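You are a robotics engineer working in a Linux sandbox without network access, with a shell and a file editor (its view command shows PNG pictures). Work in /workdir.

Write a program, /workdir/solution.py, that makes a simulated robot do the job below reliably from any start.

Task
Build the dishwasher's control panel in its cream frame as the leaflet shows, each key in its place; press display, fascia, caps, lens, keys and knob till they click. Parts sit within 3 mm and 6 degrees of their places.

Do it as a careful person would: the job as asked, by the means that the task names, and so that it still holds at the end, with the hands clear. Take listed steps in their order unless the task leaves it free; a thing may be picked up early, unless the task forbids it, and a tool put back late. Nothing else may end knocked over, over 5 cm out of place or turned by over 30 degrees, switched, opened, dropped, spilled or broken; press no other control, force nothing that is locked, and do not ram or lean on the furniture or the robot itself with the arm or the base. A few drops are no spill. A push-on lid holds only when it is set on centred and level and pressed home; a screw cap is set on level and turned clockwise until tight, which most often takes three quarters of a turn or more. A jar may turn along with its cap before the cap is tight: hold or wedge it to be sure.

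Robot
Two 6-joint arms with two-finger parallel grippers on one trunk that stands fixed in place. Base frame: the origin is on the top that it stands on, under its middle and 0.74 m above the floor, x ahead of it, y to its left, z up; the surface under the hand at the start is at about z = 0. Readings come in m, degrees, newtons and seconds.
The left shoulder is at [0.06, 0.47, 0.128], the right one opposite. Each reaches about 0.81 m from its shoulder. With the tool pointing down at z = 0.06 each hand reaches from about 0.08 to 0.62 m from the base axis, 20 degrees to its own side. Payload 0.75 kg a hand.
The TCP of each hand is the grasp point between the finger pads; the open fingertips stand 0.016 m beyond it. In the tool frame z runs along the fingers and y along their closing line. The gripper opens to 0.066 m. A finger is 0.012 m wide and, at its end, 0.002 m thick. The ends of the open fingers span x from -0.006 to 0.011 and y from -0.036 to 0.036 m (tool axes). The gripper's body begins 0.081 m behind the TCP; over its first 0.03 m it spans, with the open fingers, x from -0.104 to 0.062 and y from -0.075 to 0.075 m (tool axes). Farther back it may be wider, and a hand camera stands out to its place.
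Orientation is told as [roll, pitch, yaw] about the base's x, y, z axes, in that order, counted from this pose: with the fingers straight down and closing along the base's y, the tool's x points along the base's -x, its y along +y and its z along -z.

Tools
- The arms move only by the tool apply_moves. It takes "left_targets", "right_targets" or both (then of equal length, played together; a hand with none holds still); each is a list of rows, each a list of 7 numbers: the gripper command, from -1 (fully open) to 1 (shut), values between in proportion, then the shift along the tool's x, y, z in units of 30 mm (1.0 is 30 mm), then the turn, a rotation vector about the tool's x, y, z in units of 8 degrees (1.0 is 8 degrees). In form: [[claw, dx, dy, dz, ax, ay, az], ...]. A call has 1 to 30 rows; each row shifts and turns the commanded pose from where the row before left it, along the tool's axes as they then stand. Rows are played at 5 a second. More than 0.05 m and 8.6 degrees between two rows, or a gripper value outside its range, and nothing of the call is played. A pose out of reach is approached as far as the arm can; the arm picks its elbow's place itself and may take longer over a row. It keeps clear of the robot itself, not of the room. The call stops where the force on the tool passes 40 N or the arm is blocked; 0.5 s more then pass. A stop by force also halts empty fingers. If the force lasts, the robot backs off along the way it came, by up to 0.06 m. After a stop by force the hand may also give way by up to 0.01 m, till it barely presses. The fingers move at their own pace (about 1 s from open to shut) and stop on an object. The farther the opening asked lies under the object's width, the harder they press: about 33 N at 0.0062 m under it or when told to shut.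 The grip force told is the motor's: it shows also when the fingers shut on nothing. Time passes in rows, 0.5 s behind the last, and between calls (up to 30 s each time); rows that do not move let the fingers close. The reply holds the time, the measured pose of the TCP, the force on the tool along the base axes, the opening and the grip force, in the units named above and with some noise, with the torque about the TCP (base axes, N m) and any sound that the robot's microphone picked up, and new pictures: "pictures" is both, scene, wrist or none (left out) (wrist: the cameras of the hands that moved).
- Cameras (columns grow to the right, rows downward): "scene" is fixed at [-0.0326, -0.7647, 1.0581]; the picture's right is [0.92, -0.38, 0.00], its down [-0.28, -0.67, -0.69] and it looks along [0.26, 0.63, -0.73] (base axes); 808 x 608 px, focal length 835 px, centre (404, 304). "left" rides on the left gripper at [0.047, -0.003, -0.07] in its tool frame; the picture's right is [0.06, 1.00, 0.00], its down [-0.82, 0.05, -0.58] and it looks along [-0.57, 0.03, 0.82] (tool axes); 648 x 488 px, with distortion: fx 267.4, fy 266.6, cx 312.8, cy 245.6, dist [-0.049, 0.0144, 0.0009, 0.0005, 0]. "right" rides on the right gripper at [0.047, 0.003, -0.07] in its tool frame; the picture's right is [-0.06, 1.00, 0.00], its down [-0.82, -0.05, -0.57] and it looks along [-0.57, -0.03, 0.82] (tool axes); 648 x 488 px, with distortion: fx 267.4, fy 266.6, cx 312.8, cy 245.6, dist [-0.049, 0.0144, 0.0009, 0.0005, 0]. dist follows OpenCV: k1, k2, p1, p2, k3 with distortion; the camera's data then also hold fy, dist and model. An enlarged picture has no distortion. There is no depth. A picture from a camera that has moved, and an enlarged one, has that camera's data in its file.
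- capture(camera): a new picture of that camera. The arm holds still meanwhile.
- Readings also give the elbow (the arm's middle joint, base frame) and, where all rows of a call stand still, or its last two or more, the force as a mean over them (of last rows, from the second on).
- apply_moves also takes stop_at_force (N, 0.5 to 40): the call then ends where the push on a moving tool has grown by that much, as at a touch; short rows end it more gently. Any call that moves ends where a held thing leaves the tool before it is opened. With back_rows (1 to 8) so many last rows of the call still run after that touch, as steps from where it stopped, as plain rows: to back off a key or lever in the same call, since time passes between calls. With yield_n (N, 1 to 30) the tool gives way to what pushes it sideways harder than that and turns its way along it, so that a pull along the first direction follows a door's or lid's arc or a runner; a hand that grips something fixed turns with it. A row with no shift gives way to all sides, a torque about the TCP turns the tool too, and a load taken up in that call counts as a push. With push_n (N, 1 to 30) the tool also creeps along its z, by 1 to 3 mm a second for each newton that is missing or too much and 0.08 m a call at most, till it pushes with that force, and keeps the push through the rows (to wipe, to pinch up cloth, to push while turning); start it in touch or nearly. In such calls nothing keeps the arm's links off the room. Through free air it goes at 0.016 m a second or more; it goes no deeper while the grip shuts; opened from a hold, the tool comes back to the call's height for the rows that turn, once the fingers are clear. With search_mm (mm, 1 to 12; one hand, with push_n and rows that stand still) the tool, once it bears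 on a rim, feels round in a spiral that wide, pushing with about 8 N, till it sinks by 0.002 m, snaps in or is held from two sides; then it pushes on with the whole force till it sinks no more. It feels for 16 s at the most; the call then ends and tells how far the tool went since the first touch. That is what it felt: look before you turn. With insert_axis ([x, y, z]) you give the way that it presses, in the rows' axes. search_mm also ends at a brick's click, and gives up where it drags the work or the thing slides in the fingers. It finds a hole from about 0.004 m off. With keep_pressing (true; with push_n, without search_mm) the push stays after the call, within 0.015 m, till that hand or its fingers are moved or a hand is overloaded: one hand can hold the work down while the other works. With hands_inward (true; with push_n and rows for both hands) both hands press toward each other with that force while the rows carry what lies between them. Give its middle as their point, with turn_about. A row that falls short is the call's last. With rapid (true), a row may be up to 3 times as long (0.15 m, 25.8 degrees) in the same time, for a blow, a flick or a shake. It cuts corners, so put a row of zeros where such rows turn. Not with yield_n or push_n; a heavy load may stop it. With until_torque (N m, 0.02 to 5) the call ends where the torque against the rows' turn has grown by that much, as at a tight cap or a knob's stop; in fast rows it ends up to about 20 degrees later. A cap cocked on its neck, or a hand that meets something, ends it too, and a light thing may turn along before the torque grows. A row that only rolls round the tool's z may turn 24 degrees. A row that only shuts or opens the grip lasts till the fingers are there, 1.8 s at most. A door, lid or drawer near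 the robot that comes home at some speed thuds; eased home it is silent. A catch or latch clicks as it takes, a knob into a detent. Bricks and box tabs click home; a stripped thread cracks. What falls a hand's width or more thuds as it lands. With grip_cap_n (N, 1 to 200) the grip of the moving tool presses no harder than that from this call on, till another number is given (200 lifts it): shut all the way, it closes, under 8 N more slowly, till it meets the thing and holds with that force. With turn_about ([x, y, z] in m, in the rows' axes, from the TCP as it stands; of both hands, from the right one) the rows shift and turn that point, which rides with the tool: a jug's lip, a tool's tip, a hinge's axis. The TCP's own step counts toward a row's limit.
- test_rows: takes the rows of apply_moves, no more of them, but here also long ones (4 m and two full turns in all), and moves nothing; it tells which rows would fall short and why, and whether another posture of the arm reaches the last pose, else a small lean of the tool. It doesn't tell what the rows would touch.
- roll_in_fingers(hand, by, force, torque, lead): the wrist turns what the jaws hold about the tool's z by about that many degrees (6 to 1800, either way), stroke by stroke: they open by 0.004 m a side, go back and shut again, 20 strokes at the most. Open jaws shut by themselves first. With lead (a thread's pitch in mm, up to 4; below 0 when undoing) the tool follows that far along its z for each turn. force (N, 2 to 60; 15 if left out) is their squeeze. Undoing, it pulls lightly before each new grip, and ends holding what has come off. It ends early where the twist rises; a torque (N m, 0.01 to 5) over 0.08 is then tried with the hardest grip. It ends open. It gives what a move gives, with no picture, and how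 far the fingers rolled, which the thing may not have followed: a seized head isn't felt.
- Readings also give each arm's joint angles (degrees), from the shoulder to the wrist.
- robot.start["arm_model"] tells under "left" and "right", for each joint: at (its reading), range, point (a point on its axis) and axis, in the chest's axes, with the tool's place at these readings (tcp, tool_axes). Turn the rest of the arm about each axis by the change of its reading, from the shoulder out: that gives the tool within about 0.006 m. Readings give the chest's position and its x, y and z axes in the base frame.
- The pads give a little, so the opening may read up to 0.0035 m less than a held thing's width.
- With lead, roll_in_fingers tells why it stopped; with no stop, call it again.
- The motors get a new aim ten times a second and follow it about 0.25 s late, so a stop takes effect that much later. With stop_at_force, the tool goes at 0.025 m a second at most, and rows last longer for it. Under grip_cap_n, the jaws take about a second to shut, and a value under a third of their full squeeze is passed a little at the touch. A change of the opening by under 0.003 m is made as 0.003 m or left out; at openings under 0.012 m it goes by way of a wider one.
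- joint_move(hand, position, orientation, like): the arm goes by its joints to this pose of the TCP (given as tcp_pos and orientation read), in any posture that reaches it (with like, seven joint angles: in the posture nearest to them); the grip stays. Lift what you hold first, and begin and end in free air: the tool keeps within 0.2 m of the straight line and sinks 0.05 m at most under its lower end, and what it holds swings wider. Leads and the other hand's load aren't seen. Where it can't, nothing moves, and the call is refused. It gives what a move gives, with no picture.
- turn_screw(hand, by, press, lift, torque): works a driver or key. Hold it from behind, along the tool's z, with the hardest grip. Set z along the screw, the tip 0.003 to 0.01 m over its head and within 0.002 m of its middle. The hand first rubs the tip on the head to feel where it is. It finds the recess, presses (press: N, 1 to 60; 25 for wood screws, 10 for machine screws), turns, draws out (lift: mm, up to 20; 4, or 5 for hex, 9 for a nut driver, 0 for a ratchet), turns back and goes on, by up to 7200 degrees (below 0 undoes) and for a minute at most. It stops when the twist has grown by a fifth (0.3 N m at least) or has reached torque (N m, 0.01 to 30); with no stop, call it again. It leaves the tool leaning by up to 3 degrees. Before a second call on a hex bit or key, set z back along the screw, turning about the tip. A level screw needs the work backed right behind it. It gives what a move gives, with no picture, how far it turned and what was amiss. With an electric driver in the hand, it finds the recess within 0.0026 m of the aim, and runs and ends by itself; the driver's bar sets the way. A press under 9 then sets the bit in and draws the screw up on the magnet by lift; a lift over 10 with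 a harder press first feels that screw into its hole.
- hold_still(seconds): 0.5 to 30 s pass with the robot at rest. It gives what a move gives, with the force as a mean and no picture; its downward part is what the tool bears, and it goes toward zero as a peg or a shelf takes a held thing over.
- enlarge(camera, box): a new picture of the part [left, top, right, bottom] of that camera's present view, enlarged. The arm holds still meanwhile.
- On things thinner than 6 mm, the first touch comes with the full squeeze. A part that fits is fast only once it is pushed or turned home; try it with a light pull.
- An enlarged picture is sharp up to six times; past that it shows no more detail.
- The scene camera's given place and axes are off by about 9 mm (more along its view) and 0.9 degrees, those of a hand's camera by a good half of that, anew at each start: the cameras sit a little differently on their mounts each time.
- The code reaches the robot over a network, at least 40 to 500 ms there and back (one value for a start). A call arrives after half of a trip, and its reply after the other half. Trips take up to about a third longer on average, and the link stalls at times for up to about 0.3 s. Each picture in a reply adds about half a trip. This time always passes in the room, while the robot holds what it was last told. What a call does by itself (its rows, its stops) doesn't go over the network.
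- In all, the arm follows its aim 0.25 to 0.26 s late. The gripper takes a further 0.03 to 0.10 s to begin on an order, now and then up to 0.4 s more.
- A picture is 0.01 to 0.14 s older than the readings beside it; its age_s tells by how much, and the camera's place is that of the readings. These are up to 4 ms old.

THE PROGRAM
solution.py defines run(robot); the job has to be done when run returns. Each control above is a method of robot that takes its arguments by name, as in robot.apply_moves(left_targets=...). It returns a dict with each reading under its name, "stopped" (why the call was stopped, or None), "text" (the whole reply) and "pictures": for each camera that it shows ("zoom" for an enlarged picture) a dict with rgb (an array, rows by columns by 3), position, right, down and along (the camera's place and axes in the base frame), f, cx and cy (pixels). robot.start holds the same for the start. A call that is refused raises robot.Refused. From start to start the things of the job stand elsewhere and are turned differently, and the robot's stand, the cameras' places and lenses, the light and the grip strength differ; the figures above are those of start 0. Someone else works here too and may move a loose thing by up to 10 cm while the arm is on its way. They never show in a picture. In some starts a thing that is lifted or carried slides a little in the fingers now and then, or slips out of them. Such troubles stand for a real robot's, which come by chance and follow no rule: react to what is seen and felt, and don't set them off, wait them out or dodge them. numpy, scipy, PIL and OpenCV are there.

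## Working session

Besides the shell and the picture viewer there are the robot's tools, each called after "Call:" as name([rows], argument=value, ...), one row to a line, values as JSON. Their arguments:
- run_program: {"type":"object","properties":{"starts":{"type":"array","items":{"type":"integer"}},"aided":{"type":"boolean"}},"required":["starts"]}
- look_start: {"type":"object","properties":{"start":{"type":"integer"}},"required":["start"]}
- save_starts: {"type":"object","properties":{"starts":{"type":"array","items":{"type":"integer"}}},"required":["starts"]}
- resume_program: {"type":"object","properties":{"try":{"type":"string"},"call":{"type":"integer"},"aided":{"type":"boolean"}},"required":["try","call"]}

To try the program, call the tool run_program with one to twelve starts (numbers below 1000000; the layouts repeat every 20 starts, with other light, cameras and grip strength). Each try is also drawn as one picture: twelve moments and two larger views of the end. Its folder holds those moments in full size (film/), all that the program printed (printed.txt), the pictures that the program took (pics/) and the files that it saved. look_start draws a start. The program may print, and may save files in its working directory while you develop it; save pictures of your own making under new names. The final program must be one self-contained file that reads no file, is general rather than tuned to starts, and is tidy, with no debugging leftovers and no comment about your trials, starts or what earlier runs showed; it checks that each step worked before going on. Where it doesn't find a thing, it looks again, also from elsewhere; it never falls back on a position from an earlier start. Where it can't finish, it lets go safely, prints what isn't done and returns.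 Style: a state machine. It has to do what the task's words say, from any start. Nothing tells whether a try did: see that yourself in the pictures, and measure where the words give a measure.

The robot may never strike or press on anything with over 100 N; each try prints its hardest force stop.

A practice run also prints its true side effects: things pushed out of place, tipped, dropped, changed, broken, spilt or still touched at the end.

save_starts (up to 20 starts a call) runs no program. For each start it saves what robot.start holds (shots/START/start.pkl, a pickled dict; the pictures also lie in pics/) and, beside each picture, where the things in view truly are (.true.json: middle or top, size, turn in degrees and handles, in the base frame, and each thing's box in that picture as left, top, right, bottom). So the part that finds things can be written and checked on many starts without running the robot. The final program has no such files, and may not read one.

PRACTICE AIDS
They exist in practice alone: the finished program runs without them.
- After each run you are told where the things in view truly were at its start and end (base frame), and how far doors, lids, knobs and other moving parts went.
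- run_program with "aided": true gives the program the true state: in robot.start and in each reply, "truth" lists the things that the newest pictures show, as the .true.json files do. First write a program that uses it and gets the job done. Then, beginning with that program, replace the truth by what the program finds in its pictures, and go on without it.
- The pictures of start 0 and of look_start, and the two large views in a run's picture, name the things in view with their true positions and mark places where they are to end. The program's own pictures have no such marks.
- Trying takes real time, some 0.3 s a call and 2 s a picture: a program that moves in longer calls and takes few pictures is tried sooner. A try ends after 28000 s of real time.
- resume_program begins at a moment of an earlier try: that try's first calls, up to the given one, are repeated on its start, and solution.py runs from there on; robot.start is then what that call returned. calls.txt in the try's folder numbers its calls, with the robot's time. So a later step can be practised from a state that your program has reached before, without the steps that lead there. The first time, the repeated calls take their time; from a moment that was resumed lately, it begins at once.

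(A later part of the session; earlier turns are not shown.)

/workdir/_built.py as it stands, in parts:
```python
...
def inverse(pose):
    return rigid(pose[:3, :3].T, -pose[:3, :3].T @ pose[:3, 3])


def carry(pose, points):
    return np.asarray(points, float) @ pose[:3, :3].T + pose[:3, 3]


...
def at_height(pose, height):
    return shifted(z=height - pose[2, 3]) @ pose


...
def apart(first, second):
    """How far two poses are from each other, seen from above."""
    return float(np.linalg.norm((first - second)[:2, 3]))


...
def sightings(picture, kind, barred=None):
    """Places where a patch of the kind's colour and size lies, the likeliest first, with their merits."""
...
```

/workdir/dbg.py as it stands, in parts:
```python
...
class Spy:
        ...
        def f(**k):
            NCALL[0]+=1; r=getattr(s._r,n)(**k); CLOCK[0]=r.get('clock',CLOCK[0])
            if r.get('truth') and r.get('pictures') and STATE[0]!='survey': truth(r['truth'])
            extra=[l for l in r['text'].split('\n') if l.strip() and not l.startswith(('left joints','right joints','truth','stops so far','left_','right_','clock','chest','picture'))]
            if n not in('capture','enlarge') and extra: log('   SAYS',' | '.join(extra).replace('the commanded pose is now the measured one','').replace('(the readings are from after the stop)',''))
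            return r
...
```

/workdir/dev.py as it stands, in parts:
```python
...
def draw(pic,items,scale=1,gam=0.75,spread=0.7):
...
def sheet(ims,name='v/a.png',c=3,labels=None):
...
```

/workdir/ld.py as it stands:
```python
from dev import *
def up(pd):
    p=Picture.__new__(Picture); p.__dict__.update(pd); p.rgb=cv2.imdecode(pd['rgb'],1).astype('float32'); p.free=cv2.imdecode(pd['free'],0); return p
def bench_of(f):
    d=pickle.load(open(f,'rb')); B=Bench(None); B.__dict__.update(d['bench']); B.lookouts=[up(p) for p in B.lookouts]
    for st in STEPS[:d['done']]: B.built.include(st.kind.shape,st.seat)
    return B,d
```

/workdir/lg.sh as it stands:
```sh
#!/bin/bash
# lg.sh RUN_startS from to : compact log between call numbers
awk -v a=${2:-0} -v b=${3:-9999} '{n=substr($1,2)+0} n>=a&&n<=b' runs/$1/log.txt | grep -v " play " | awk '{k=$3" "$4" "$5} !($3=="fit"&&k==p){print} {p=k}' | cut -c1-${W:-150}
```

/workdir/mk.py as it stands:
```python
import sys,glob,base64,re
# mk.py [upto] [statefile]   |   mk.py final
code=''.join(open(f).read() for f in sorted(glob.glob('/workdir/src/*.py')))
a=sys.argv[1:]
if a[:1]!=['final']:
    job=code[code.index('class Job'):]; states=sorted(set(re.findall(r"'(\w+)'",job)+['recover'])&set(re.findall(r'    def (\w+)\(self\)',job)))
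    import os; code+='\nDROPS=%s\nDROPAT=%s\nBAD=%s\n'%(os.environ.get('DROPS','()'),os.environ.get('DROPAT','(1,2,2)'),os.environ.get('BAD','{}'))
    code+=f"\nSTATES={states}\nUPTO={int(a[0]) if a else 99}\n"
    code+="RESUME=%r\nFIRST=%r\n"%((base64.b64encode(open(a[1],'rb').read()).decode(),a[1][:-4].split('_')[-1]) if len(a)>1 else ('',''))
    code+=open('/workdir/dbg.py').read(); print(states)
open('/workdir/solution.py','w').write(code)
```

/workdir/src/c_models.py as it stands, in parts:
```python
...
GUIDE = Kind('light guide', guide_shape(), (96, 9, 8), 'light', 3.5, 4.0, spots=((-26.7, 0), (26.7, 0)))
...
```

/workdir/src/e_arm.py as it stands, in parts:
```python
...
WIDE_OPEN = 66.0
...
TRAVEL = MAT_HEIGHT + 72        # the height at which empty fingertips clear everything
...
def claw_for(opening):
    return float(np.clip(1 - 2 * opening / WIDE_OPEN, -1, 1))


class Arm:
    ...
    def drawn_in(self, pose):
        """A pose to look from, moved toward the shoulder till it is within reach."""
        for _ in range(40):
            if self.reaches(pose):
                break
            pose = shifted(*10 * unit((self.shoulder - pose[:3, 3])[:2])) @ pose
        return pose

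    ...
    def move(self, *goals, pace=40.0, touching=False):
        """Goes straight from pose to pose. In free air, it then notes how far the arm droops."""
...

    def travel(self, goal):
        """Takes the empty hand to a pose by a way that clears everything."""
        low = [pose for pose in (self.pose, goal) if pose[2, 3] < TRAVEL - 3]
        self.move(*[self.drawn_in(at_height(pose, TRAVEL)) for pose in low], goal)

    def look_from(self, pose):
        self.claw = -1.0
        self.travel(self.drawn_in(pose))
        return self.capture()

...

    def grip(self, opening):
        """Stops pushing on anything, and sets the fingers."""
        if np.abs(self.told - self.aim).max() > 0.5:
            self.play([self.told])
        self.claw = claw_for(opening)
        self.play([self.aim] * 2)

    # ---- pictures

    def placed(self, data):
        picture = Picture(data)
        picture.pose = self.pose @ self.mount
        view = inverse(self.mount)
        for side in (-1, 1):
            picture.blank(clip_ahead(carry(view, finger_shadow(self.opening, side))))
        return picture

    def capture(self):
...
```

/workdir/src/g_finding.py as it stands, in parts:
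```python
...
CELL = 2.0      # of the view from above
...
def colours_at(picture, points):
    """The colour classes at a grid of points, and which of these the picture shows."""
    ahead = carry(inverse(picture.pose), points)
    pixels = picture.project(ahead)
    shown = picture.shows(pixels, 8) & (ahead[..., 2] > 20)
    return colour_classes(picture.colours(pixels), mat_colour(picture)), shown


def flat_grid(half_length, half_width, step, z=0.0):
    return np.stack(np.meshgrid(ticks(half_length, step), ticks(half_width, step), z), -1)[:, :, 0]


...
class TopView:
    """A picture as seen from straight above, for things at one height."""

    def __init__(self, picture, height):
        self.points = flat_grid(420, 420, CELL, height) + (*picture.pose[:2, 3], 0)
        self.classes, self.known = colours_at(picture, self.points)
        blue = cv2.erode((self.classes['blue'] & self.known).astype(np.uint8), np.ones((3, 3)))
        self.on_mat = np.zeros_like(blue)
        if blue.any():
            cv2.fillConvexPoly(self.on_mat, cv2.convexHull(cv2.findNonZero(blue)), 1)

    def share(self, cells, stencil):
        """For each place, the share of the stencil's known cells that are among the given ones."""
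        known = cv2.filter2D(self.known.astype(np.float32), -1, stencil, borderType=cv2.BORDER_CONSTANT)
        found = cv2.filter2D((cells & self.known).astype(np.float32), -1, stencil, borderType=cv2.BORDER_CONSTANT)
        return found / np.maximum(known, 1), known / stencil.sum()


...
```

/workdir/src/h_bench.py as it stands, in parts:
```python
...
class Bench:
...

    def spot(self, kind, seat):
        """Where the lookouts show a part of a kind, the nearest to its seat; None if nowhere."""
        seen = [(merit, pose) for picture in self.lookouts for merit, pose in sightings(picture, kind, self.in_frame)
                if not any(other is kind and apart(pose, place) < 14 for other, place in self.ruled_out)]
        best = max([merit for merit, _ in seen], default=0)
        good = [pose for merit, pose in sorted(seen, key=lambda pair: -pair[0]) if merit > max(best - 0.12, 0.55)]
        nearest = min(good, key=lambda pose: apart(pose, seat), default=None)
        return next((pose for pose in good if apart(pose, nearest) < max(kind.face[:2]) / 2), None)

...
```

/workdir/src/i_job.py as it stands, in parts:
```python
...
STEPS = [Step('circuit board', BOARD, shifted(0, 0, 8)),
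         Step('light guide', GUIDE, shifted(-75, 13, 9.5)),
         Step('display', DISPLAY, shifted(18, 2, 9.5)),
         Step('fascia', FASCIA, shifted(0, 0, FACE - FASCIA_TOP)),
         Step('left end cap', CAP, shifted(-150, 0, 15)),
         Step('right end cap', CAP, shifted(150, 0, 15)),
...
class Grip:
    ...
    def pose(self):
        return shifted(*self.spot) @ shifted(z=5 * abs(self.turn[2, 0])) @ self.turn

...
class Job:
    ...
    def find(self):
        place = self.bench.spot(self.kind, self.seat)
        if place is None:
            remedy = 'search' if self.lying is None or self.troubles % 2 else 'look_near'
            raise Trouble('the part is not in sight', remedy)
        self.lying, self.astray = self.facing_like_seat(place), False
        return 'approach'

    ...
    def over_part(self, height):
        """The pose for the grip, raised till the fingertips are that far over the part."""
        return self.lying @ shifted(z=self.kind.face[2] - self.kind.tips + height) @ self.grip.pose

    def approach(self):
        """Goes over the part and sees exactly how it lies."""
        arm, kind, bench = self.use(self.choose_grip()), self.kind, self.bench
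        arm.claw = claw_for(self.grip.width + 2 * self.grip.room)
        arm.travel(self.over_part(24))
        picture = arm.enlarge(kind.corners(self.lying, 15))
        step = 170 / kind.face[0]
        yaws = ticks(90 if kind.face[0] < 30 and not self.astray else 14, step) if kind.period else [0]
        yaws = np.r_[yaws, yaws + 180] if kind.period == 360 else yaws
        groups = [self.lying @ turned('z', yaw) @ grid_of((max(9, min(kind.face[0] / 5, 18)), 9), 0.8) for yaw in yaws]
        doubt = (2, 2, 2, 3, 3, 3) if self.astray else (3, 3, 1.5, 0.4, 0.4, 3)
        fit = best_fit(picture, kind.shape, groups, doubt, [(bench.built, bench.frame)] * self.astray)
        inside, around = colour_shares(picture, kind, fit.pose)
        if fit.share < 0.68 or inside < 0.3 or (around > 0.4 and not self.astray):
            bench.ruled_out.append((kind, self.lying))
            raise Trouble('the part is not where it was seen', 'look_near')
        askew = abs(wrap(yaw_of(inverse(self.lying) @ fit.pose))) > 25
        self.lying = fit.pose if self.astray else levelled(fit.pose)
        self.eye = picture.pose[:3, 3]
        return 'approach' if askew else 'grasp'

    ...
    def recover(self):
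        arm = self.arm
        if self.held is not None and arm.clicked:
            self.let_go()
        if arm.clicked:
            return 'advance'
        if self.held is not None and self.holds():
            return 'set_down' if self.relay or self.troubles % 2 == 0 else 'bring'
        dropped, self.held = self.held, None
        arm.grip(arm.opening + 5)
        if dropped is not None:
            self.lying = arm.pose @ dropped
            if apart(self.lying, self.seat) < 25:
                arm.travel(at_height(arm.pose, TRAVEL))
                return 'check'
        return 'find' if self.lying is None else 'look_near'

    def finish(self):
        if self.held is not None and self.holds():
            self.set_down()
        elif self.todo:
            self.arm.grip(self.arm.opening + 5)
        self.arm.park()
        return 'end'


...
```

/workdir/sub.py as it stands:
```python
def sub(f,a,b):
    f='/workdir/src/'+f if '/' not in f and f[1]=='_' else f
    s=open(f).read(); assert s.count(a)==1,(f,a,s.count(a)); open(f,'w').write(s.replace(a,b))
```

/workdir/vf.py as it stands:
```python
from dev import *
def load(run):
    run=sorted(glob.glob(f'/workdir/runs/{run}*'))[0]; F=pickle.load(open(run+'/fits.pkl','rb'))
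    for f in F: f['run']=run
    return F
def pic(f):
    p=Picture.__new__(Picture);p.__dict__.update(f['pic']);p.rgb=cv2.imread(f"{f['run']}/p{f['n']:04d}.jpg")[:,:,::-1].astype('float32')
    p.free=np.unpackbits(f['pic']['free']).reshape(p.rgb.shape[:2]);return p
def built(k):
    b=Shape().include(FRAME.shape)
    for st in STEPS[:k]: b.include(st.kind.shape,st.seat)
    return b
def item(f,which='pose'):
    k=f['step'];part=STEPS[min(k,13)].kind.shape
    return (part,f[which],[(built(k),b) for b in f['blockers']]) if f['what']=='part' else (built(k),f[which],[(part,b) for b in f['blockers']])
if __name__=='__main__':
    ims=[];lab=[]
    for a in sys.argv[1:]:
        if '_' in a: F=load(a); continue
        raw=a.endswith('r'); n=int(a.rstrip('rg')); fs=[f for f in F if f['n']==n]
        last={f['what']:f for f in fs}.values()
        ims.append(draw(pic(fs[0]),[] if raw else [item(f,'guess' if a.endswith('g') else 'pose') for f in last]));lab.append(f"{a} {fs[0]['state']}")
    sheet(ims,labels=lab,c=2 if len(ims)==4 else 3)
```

View /workdir/runs/020_start17/film.png

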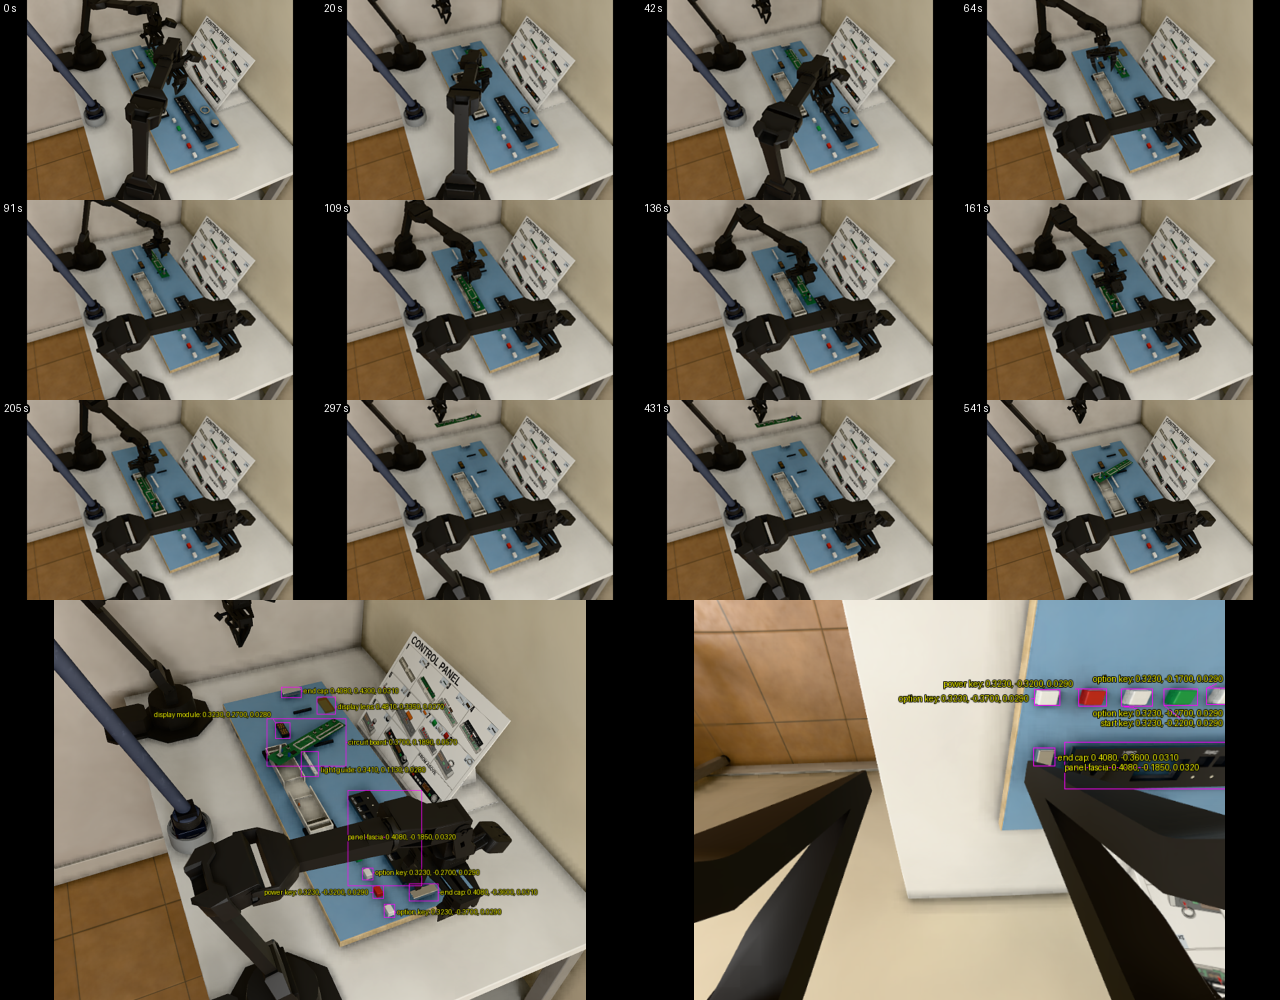

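```bash
cd /workdir && ./lg.sh 020_start16 50 200 | grep -vE "fit built|EST|colour|ALIGN|INSERT"; ./lg.sh 020_start19 50 140 | grep -E "PRINT|DROP|HUNT|LOST|SAYS|FELT"
```

```text
[50 107s] BRING circuit board left
[51 110s]    SAYS stopped in row 11 (left hand): the held thing left the tool; 
[51 110s] PRINT circuit board: stopped in row 11 (left hand): the held thing left the tool
[51 110s] RECOVER circuit board left
[52 112s] LOOK_NEAR circuit board left
[54 114s]    LOST [-111.   89.   25.] yaw 0 tilt 15
[58 119s]    HUNT (array([-109.89,   94.75,    7.66]), 'yaw -0 tilt 15') 4s
[58 119s] APPROACH circuit board left
[60 128s]    fit part p60 n=663 share=0.99 moved [ 0.28 -0.21  0.05 -0.09 -0.12  0.13] strain 0.2
[60 128s] GRASP circuit board left
[66 140s] BRING circuit board left
[66 140s]    DROP at row 4 of 11
[68 143s] PRINT circuit board: dropped on purpose
[68 143s] RECOVER circuit board left
[69 145s] LOOK_NEAR circuit board left
[71 147s]    LOST [-69.  81.  24.] yaw 0 tilt 11
[75 152s]    HUNT (array([-68.98,  85.37,   2.56]), 'yaw 0 tilt 10') 4s
[75 152s] APPROACH circuit board left
[77 162s]    fit part p77 n=654 share=0.99 moved [-0.61 -0.18  3.41  1.82  0.06  0.27] strain 1.8
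[77 162s] GRASP circuit board left
[80 168s] BRING circuit board left
[81 171s]    SAYS stopped in row 9 (left hand): the held thing left the tool; 
[81 171s] PRINT circuit board: stopped in row 9 (left hand): the held thing left the tool
[81 171s] RECOVER circuit board left
[82 173s] LOOK_NEAR circuit board left
[84 175s]    LOST [ 0. 62. 20.] yaw 0 tilt 0
[88 180s]    HUNT (array([ 0.23, 62.59,  1.44]), 'yaw -0 tilt 0') 4s
[88 180s] APPROACH circuit board left
[90 189s]    fit part p90 n=674 share=0.99 moved [-0.1   0.14 -0.28  0.07 -0.23  0.04] strain 0.2
[90 189s] GRASP circuit board left
[93 195s] BRING circuit board left
[95 198s]    TRUE -1.0 63.0 foot 21.0 top 64.0 yaw -0.0 tilt 1
[95 198s]    fit part p95 n=523 share=0.99 moved [-0.15 -0.01  0.19 -0.06  0.04  0.05] strain 0.2
[97 200s]    TRUE 1.0 1.0 foot 30.0 top 71.0 yaw -0.0 tilt 0
[97 200s]    fit part p97 n=524 share=0.93 moved [ 0.02 -0.01 -0.05 -0.13  0.    0.02] strain 0.3
[99 203s]    TRUE 0.0 1.0 foot 13.0 top 56.0 yaw -0.0 tilt 1
[99 203s]    fit part p99 n=524 share=0.96 moved [ 0.02  0.03 -0.02  0.1  -0.18 -0.05] strain 0.9
[111 221s] CHECK circuit board left
[113 223s]    TRUE 1.0 0.0 foot 0.0 top 40.0 yaw -0.0 tilt 0
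[113 223s]    fit part p113 n=698 share=0.99 moved [ 0.18 -0.02  0.3   0.04  0.11  0.02] strain 0.3
[113 223s] FEEL circuit board left
[117 230s]    FELT 1.1
[122 238s]    FELT 0.9
[123 240s] ADVANCE circuit board left
[123 240s] FIND light guide left
[123 240s] APPROACH light guide left
[125 263s]    LOST [-345.   45.    6.] yaw 0 tilt 0
[125 263s]    fit part p125 n=118 share=1.00 moved [-1.05 -0.3   0.94  0.01  0.02 -0.55] strain 0.8
[125 263s] GRASP light guide left
[127 267s]    MAT seen 0.9 felt 1.2 [-3.3  1.2 12.5]
[131 272s] BRING light guide left
[133 277s]    TRUE -1.0 52.0 foot 24.5 top 37.5 yaw -0.0 tilt 1
[133 277s]    fit part p133 n=111 share=1.00 moved [-0.39  0.02  0.03 -0.02  0.03  0.15] strain 0.6
[133 277s]    DROP at row 5 of 8
[135 281s] PRINT light guide: dropped on purpose
[135 281s] RECOVER light guide left
[137 284s] CHECK light guide left
[139 285s]    TRUE -3.0 -2.0 foot -0.5 top 16.5 yaw 1.0 tilt 67
[139 285s]    fit part p139 n=142 share=0.71 moved [-1.72  0.22  1.56 -0.1  -1.1   0.82] strain 2.6
[139 285s] FEEL light guide left
[143 292s]    FELT 3.2
[150 307s]    FELT 2.1
[155 315s]    FELT 1.1
[161 325s]    FELT 3.2
[168 340s]    FELT 4.7
[174 350s]    FELT 3.0
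[175 351s] PRINT light guide: it is not down in its place
[175 351s] LOOK_NEAR light guide left
[177 354s]    LOST [-81.  13.  17.] yaw 0 tilt 79
[181 359s]    HUNT None 17s
[181 359s] FIND light guide left
[181 359s] APPROACH light guide left
[184 398s]    fit part p184 n=204 share=0.29 moved [-0.54  0.57 -1.05 -0.   -0.23  0.56] strain 1.0
[184 398s] PRINT light guide: the part is not where it was seen
[184 398s] LOOK_NEAR light guide right
[190 405s]    HUNT None 16s
[190 405s] FIND light guide right
[190 405s] APPROACH light guide right
[192 440s]    fit part p192 n=184 share=0.41 moved [-4.19 -0.67 -0.43 -0.08  0.05 -0.11] strain 1.5
[192 440s] PRINT light guide: the part is not where it was seen
[192 440s] LOOK_NEAR light guide right
[198 448s]    HUNT None 15s
[198 448s] FIND light guide right
[198 448s] APPROACH light guide right
[200 483s]    fit part p200 n=186 share=0.32 moved [ 0.88  0.22  1.87  0.07 -0.09  0.22] strain 1.3
[200 483s] PRINT light guide: the part is not where it was seen
[200 483s] LOOK_NEAR light guide right
[50 98s]    DROP at row 14 of 16
[51 100s]    SAYS stopped in row 6 (left hand): the held thing left the tool; 
[52 101s] PRINT circuit board: dropped on purpose
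[55 105s]    LOST [-216.  115.   28.] yaw 2 tilt 0
[59 109s]    HUNT (array([-215.69,  115.83,    8.73]), 'yaw 2 tilt 0') 4s
[65 127s]    SAYS stopped in row 8 (left hand): the held thing left the tool; 
[65 127s] PRINT circuit board: stopped in row 8 (left hand): the held thing left the tool
[68 131s]    LOST [-151.   92.   26.] yaw 2 tilt 17
[72 135s]    HUNT (array([-151.37,   97.82,    7.52]), 'yaw 2 tilt 17') 4s
[99 181s]    FELT 0.5
[104 188s]    FELT 0.3
[108 215s]    LOST [-345.   45.    6.] yaw 0 tilt 0
[108 215s] PRINT light guide: the part is not where it was seen
[114 222s]    HUNT None 17s
[124 272s]    DROP at row 5 of 8
[126 275s] PRINT light guide: dropped on purpose
[134 286s]    FELT 3.3
```

```bash
cd /workdir && ./lg.sh 020_start18 50 95 | grep -E "PRINT|DROP|HUNT|LOST|SAYS|FELT|TRUE"; ./lg.sh 020_start19 105 230 | grep -vE "fit built|EST|ALIGN|INSERT|BRING|GRASP|ADVANCE" | head -70
```

```text
[53 109s]    TRUE 1.0 64.0 foot 32.0 top 74.0 yaw -0.0 tilt 0
[53 109s]    DROP at row 2 of 8
[55 113s] PRINT circuit board: dropped on purpose
[59 119s]    TRUE -4.0 55.0 foot -8.0 top 50.0 yaw -0.0 tilt 32
[59 119s] PRINT circuit board: it does not sit in its place
[61 121s]    LOST [-4. 55. 29.] yaw 0 tilt 32
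[65 126s]    HUNT (array([-2.3, 45.8, 14.7]), 'yaw 1 tilt 33') 19s
[74 161s]    TRUE -3.0 62.0 foot 32.0 top 73.0 yaw -0.0 tilt 1
[76 164s]    TRUE -1.0 1.0 foot 26.0 top 69.0 yaw -0.0 tilt 1
[78 166s]    TRUE 1.0 0.0 foot 13.0 top 55.0 yaw -0.0 tilt 0
[92 185s]    TRUE 1.0 0.0 foot 0.0 top 40.0 yaw -0.0 tilt 0
[105 190s] FIND light guide left
[105 190s] APPROACH light guide left
[108 215s]    LOST [-345.   45.    6.] yaw 0 tilt 0
[108 215s]    fit part p108 n=186 share=0.50 moved [ 0.3  -0.13  0.45  0.06  0.01 -0.25] strain 0.4
[108 215s]    colour 0.14 0.01
[108 215s] PRINT light guide: the part is not where it was seen
[108 215s] LOOK_NEAR light guide right
[114 222s]    HUNT None 17s
[114 222s] FIND light guide right
[114 222s] APPROACH light guide right
[117 260s]    fit part p117 n=95 share=1.00 moved [ 0.17 -0.24  1.02  0.   -0.05 -0.26] strain 0.7
[117 260s]    colour 1.00 0.00
[119 264s]    MAT seen 1.0 felt 0.8 [-4.9  1.3 13.9]
[124 272s]    TRUE -3.0 52.0 foot 24.5 top 37.5 yaw -0.0 tilt 1
[124 272s]    fit part p124 n=91 share=1.00 moved [ 0.01 -0.02  0.08  0.    0.01 -0.01] strain 0.1
[124 272s]    DROP at row 5 of 8
[126 275s] PRINT light guide: dropped on purpose
[126 275s] RECOVER light guide left
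[128 278s] CHECK light guide left
[130 280s]    TRUE -1.0 -2.0 foot -0.5 top 13.5 yaw -0.0 tilt 46
[130 280s]    fit part p130 n=142 share=0.68 moved [-0.66  0.44  1.35 -0.14 -0.19  0.05] strain 1.1
[130 280s] FEEL light guide left
[134 286s]    FELT 3.3
[142 302s]    FELT 3.5
[149 317s]    FELT 0.5
[154 324s]    FELT 0.6
[155 326s] FIND display left
[155 326s] APPROACH display left
[157 337s]    LOST [-234.   45.    6.] yaw 0 tilt 0
[157 337s]    fit part p157 n=173 share=0.99 moved [-0.04  0.37  0.52  0.01 -0.04  0.98] strain 0.5
[157 337s]    colour 0.84 0.00
[159 341s]    MAT seen 0.5 felt 0.4 [-1.7  1.3  4.9]
[162 345s]    DROP at row 5 of 17
[164 348s] PRINT display: dropped on purpose
[164 348s] RECOVER display left
[165 350s] LOOK_NEAR display left
[167 352s]    LOST [-184.   50.    6.] yaw -1 tilt 0
[171 357s]    colour 0.73 0.12
[171 357s]    HUNT (array([-184.09,   51.  ,    6.48]), 'yaw -1 tilt 3') 3s
[171 357s] APPROACH display left
[173 365s]    fit part p173 n=173 share=0.98 moved [-0.16 -0.44 -0.05 -2.43 -0.35  0.15] strain 0.9
[173 365s]    colour 0.82 0.13
[178 373s]    TRUE 1.0 64.0 foot 24.5 top 36.5 yaw -0.0 tilt 1
[179 373s]    TRUE 1.0 64.0 foot 24.5 top 36.5 yaw -0.0 tilt 1
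[179 373s]    fit part p179 n=134 share=1.00 moved [-0.12 -0.03  0.07 -0.34  0.02  0.06] strain 0.3
[181 376s]    TRUE -2.0 -1.0 foot 24.5 top 36.5 yaw -0.0 tilt 1
[182 376s]    TRUE -2.0 -1.0 foot 24.5 top 36.5 yaw -0.0 tilt 1
[182 376s]    fit part p182 n=134 share=0.94 moved [-0.01 -0.01  0.05  0.02  0.03  0.  ] strain 0.2
[184 378s]    TRUE 0.0 0.0 foot 13.5 top 24.5 yaw -0.0 tilt 0
[185 378s]    TRUE 0.0 0.0 foot 13.5 top 24.5 yaw -0.0 tilt 0
[185 378s]    fit part p185 n=133 share=0.99 moved [-0.02 -0.    0.01 -0.08 -0.01 -0.  ] strain 0.2
[192 388s] CHECK display left
[194 390s]    TRUE 1.0 0.0 foot 1.5 top 12.5 yaw -0.0 tilt 0
[195 390s]    TRUE 1.0 0.0 foot 1.5 top 12.5 yaw -0.0 tilt 0
[195 390s]    fit part p195 n=152 share=0.98 moved [-0.63 -0.18  3.3   0.05 -0.6   0.13] strain 1.4
[195 390s] PRESS display left
[199 396s]    FELT 1.5
[200 398s]    SAYS heard: snap
[201 400s] FIND fascia left
[201 400s] APPROACH fascia left
[204 425s]    LOST [220. 130.  10.] yaw 0 tilt 0
[204 425s]    fit part p204 n=753 share=0.94 moved [-0.42  0.1  -0.62  0.07  0.05 -0.27] strain 0.5
[204 425s]    colour 0.86 0.00
[211 437s]    TRUE 20.0 64.0 foot 19.5 top 41.5 yaw -0.0 tilt 0
[211 437s]    fit part p211 n=706 share=0.89 moved [-0.18  0.03  0.22  0.06  0.11  0.03] strain 0.5
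[211 437s]    DROP at row 7 of 9
[213 442s] PRINT fascia: dropped on purpose
[213 442s] RECOVER fascia right
[215 445s] CHECK fascia right
[217 446s]    TRUE -1.0 0.0 foot 1.5 top 21.5 yaw -0.0 tilt 0
```

```bash
cd /workdir && python3 - <<'E'
from ld import *
from vf import load,pic,item
B,d=bench_of('runs/020_start19/s0105_find.pkl')
for i,p in enumerate(B.lookouts):
    print(i,[(round(m,2),carry(inverse(B.frame),q[:3,3])[:2]) for m,q in sightings(p,GUIDE,B.in_frame)])
F=load('020_start19'); f=[f for f in F if f['n']==108][0]; print(carry(inverse(B.frame),f['guess'][:3,3]))
sheet([draw(pic(f),[item(f)])]+[draw(p,[]) for p in B.lookouts[7:]],c=3)
E
```

```text
0 []
1 [(0.39, array([400.21, 145.53]))]
2 [(0.38, array([396.27, 142.96]))]
3 []
4 [(0.9, array([-338.25,   44.37])), (0.42, array([-290.21,   44.16]))]
5 []
6 [(0.39, array([-393.43,  144.82]))]
7 [(0.93, array([-344.4 ,   45.19])), (0.46, array([-296.35,   44.98])), (0.37, array([-392.44,   45.4 ]))]
8 [(0.84, array([142.7 , 108.15])), (0.52, array([140.91, 156.11])), (0.4, array([ 94.65, 108.36])), (0.4, array([179.97, 235.62]))]
9 [(0.93, array([-344.55,   44.63])), (0.47, array([-296.51,   44.42])), (0.43, array([-392.52,   42.85]))]
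10 [(0.79, array([181.94, 107.77])), (0.61, array([133.9 , 107.98])), (0.58, array([229.91, 109.56])), (0.58, array([218.2 , 155.16]))]
11 []
[125.12 104.83  -0.26]
```

View /workdir/v/a.png

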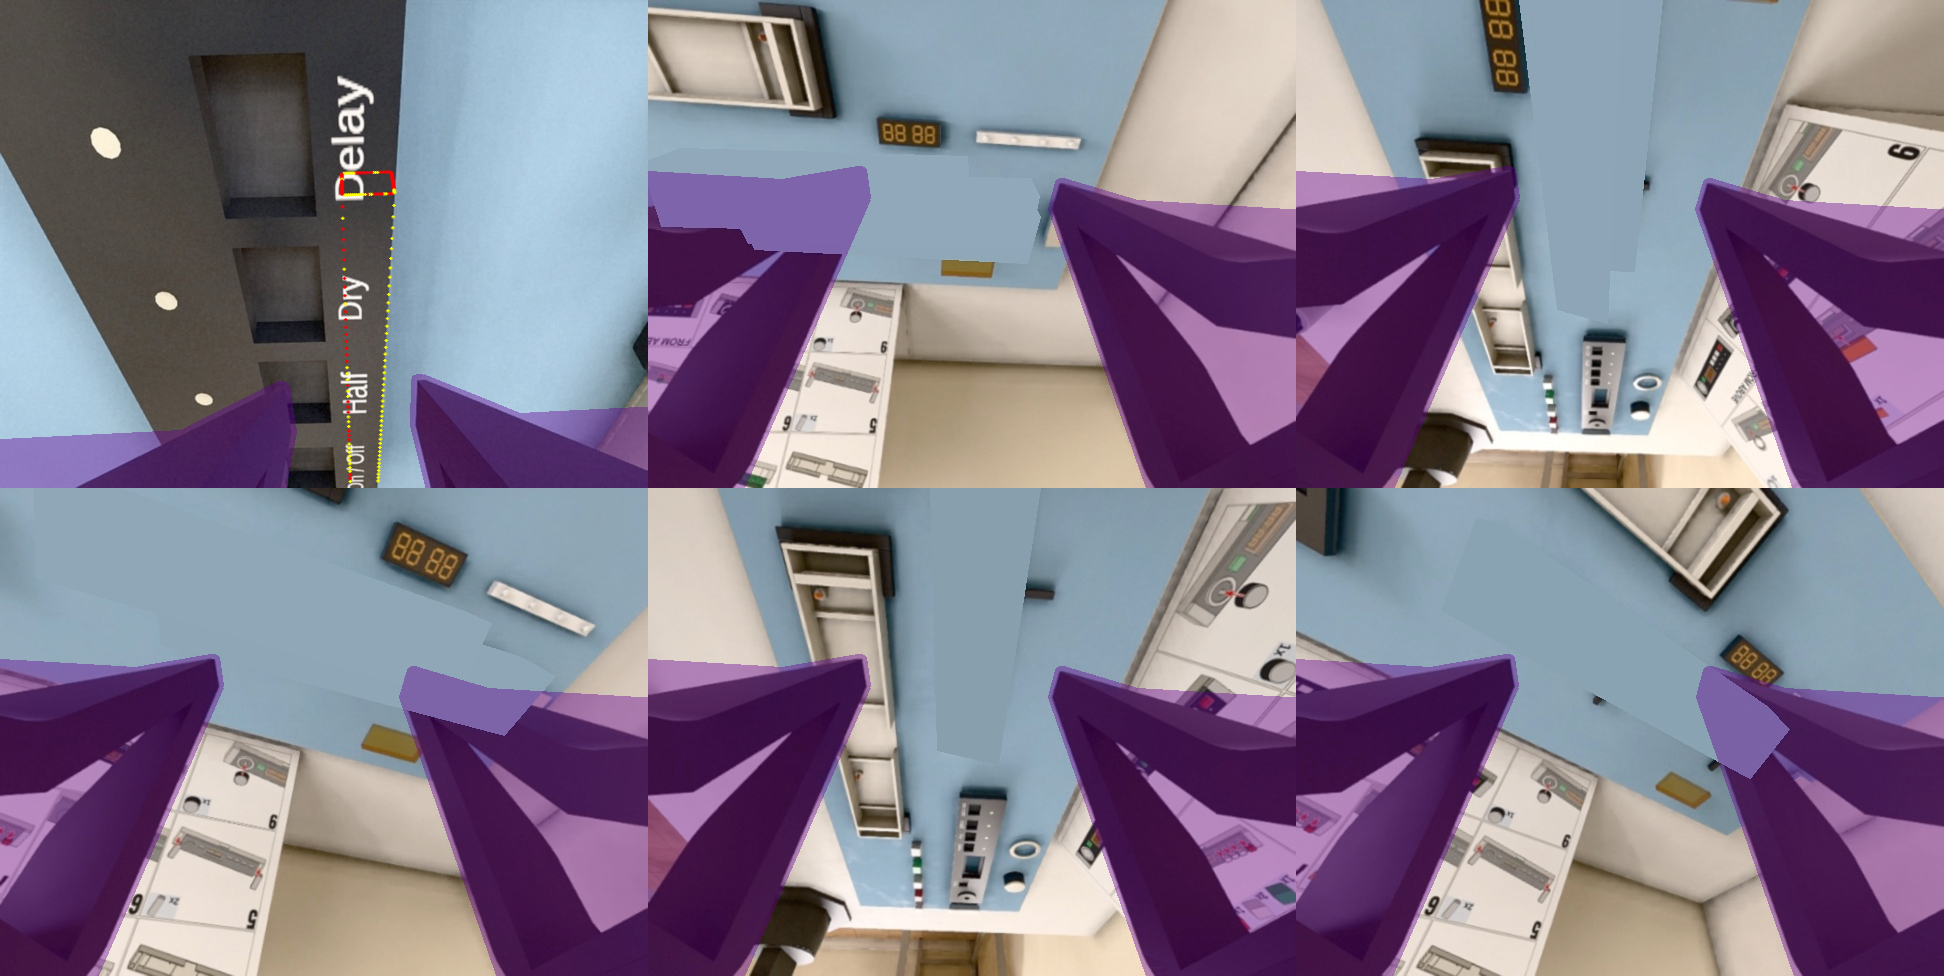

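```bash
cd /workdir && python3 - <<'E'
from sub import sub
sub('g_finding.py','''    """A picture as seen from straight above, for things at one height."""

    def __init__(self, picture, height):
        self.points = flat_grid(420, 420, CELL, height) + (*picture.pose[:2, 3], 0)
        self.classes, self.known = colours_at(picture, self.points)
''','''    """What a picture shows steeply enough, as seen from straight above, for things at one height."""

    def __init__(self, picture, height):
        eye = picture.pose[:3, 3]
        reach = 1.3 * (eye[2] - height)
        self.points = flat_grid(reach, reach, CELL, height) + (*eye[:2], 0)
        self.classes, self.known = colours_at(picture, self.points)
        self.known &= np.linalg.norm((self.points - eye)[..., :2], axis=2) < reach
''')
sub('h_bench.py','''    def spot(self, kind, seat):
        """Where the lookouts show a part of a kind, the nearest to its seat; None if nowhere."""''','''    def spot(self, kind, seat, several):
        """Where the lookouts show a part of a kind, of several the nearest to a seat; None if nowhere."""''')
sub('h_bench.py','''        good = [pose for merit, pose in sorted(seen, key=lambda pair: -pair[0]) if merit > max(best - 0.12, 0.55)]
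''','''        least = max(best - 0.15 * several, 0.55)
        good = [pose for merit, pose in sorted(seen, key=lambda pair: -pair[0]) if merit >= least]
''')
sub('i_job.py','''        place = self.bench.spot(self.kind, self.seat)
''','''        place = self.bench.spot(self.kind, self.seat, any(step.kind is self.kind for step in self.todo[1:]))
''')
sub('e_arm.py','''    def travel(self, goal):
        """Takes the empty hand to a pose by a way that clears everything."""
        low = [pose for pose in (self.pose, goal) if pose[2, 3] < TRAVEL - 3]
        self.move(*[self.drawn_in(at_height(pose, TRAVEL)) for pose in low], goal)

    def look_from(self, pose):
        self.claw = -1.0
        self.travel(self.drawn_in(pose))
''','''    def travel(self, goal, opening=WIDE_OPEN):
        """Takes the empty hand to a pose by a way that clears everything; the fingers move only up there."""
        if self.pose[2, 3] < TRAVEL - 10:
            self.move(self.drawn_in(at_height(self.pose, TRAVEL)))
        self.claw = claw_for(opening)
        self.move(*[self.drawn_in(at_height(goal, TRAVEL))] * (goal[2, 3] < TRAVEL - 3), goal)

    def look_from(self, pose):
        self.travel(self.drawn_in(pose))
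''')
sub('i_job.py','''        arm.claw = claw_for(self.grip.width + 2 * self.grip.room)
        arm.travel(self.over_part(24))
''','''        arm.travel(self.over_part(24), self.grip.width + 2 * self.grip.room)
''')
sub('i_job.py','''        arm.grip(arm.opening + 5)
        if dropped is not None:
            self.lying = arm.pose @ dropped
            if apart(self.lying, self.seat) < 25:
                arm.travel(at_height(arm.pose, TRAVEL))
''','''        arm.release()
        if dropped is not None:
            self.lying = arm.pose @ dropped
            if apart(self.lying, self.seat) < 25:
                arm.travel(at_height(self.seat @ self.grip.turn, TRAVEL))
''')
sub('i_job.py','''        elif self.todo:
            self.arm.grip(self.arm.opening + 5)
''','''        self.arm.release()
''')
sub('e_arm.py','''    # ---- pictures

    def placed''','''    def release(self):
        """Lets go of whatever the fingers may have shut on."""
        if self.claw == 1 and self.opening > 2:
            self.grip(self.opening + 5)

    # ---- pictures

    def placed''')
E
sed -i 's/self.move(\*\[self.drawn_in(at_height(goal, TRAVEL))\] \* (goal\[2, 3\] < TRAVEL - 3), goal)/above = [self.drawn_in(at_height(goal, TRAVEL))] if goal[2, 3] < TRAVEL - 3 else []\n        self.move(*above, goal)/' src/e_arm.py
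python3 - <<'E'
from ld import *
import time
# every kind in the first lookouts of several runs
TR={'circuit board':[(-220,130)],'fascia':[(220,130)],'display':[(-235,45)],'light guide':[(-345,45)],'lens':[(-300,203)],'end cap':[(-395,130),(395,130)],'option key':[(205,45),(305,45),(405,45)],'start key':[(255,45)],'power key':[(355,45)],'dial ring':[(200,207)],'knob':[(290,207)]}
for r in ['018_start0','018_start11','020_start19']:
    B,d=bench_of(sorted(glob.glob(f'runs/{r}/s*_find.pkl'))[0]); out=[]; t=time.time()
    for k in dict.fromkeys(s.kind for s in STEPS):
        S=[(m,carry(inverse(B.frame),q[:3,3])[:2]) for p in B.lookouts for m,q in sightings(p,k,B.in_frame)]
        tr=[max([m for m,q in S if np.linalg.norm(q-t)<10],default=0) for t in TR[k.name]]
        fa=max([m for m,q in S if min(np.linalg.norm(q-t) for t in TR[k.name])>max(k.face[:2])/2+2],default=0)
        out.append(f"{k.name[:5]} {np.round(tr,2)} f{fa:.2f}")
    print(r,' | '.join(out),round(time.time()-t))
E
```

```text
018_start0 circu [0.71] f0.00 | light [0.93] f0.46 | displ [0.92] f0.76 | fasci [0.82] f0.41 | end c [0.97 0.96] f0.71 | lens [0.97] f0.49 | power [0.99] f0.41 | optio [1.   0.99 0.9 ] f0.79 | start [1.] f0.81 | dial  [1.] f0.35 | knob [0.97] f0.54 41
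018_start11 circu [0.75] f0.00 | light [0.98] f0.45 | displ [0.99] f0.75 | fasci [0.89] f0.36 | end c [0.98 0.95] f0.71 | lens [0.95] f0.53 | power [0.99] f0.00 | optio [1.   0.98 0.92] f0.82 | start [1.] f0.84 | dial  [0.98] f0.39 | knob [0.97] f0.56 37
020_start19 circu [0.72] f0.00 | light [0.93] f0.42 | displ [0.95] f0.76 | fasci [0.82] f0.39 | end c [0.96 0.97] f0.80 | lens [0.97] f0.50 | power [0.99] f0.88 | optio [1.   0.99 0.89] f0.82 | start [1.] f0.83 | dial  [0.98] f0.00 | knob [0.98] f0.56 39
```

```bash
cd /workdir && python3 mk.py 14 && python3 mock.py 012 0 && python3 mock.py 1 0.08 3 | tail -3
```

```text
['advance', 'align', 'approach', 'bring', 'check', 'feel', 'find', 'finish', 'grasp', 'insert', 'look_near', 'press', 'recover', 'search', 'set_down', 'survey']
The panel is built.
layout 0 clock 792 calls 510
The panel is built.
layout 1 clock 734 calls 485
The panel is built.
layout 2 clock 676 calls 459
dial ring: the fingers did not get hold of it
The panel is built.
layout 1 clock 825 calls 546
```

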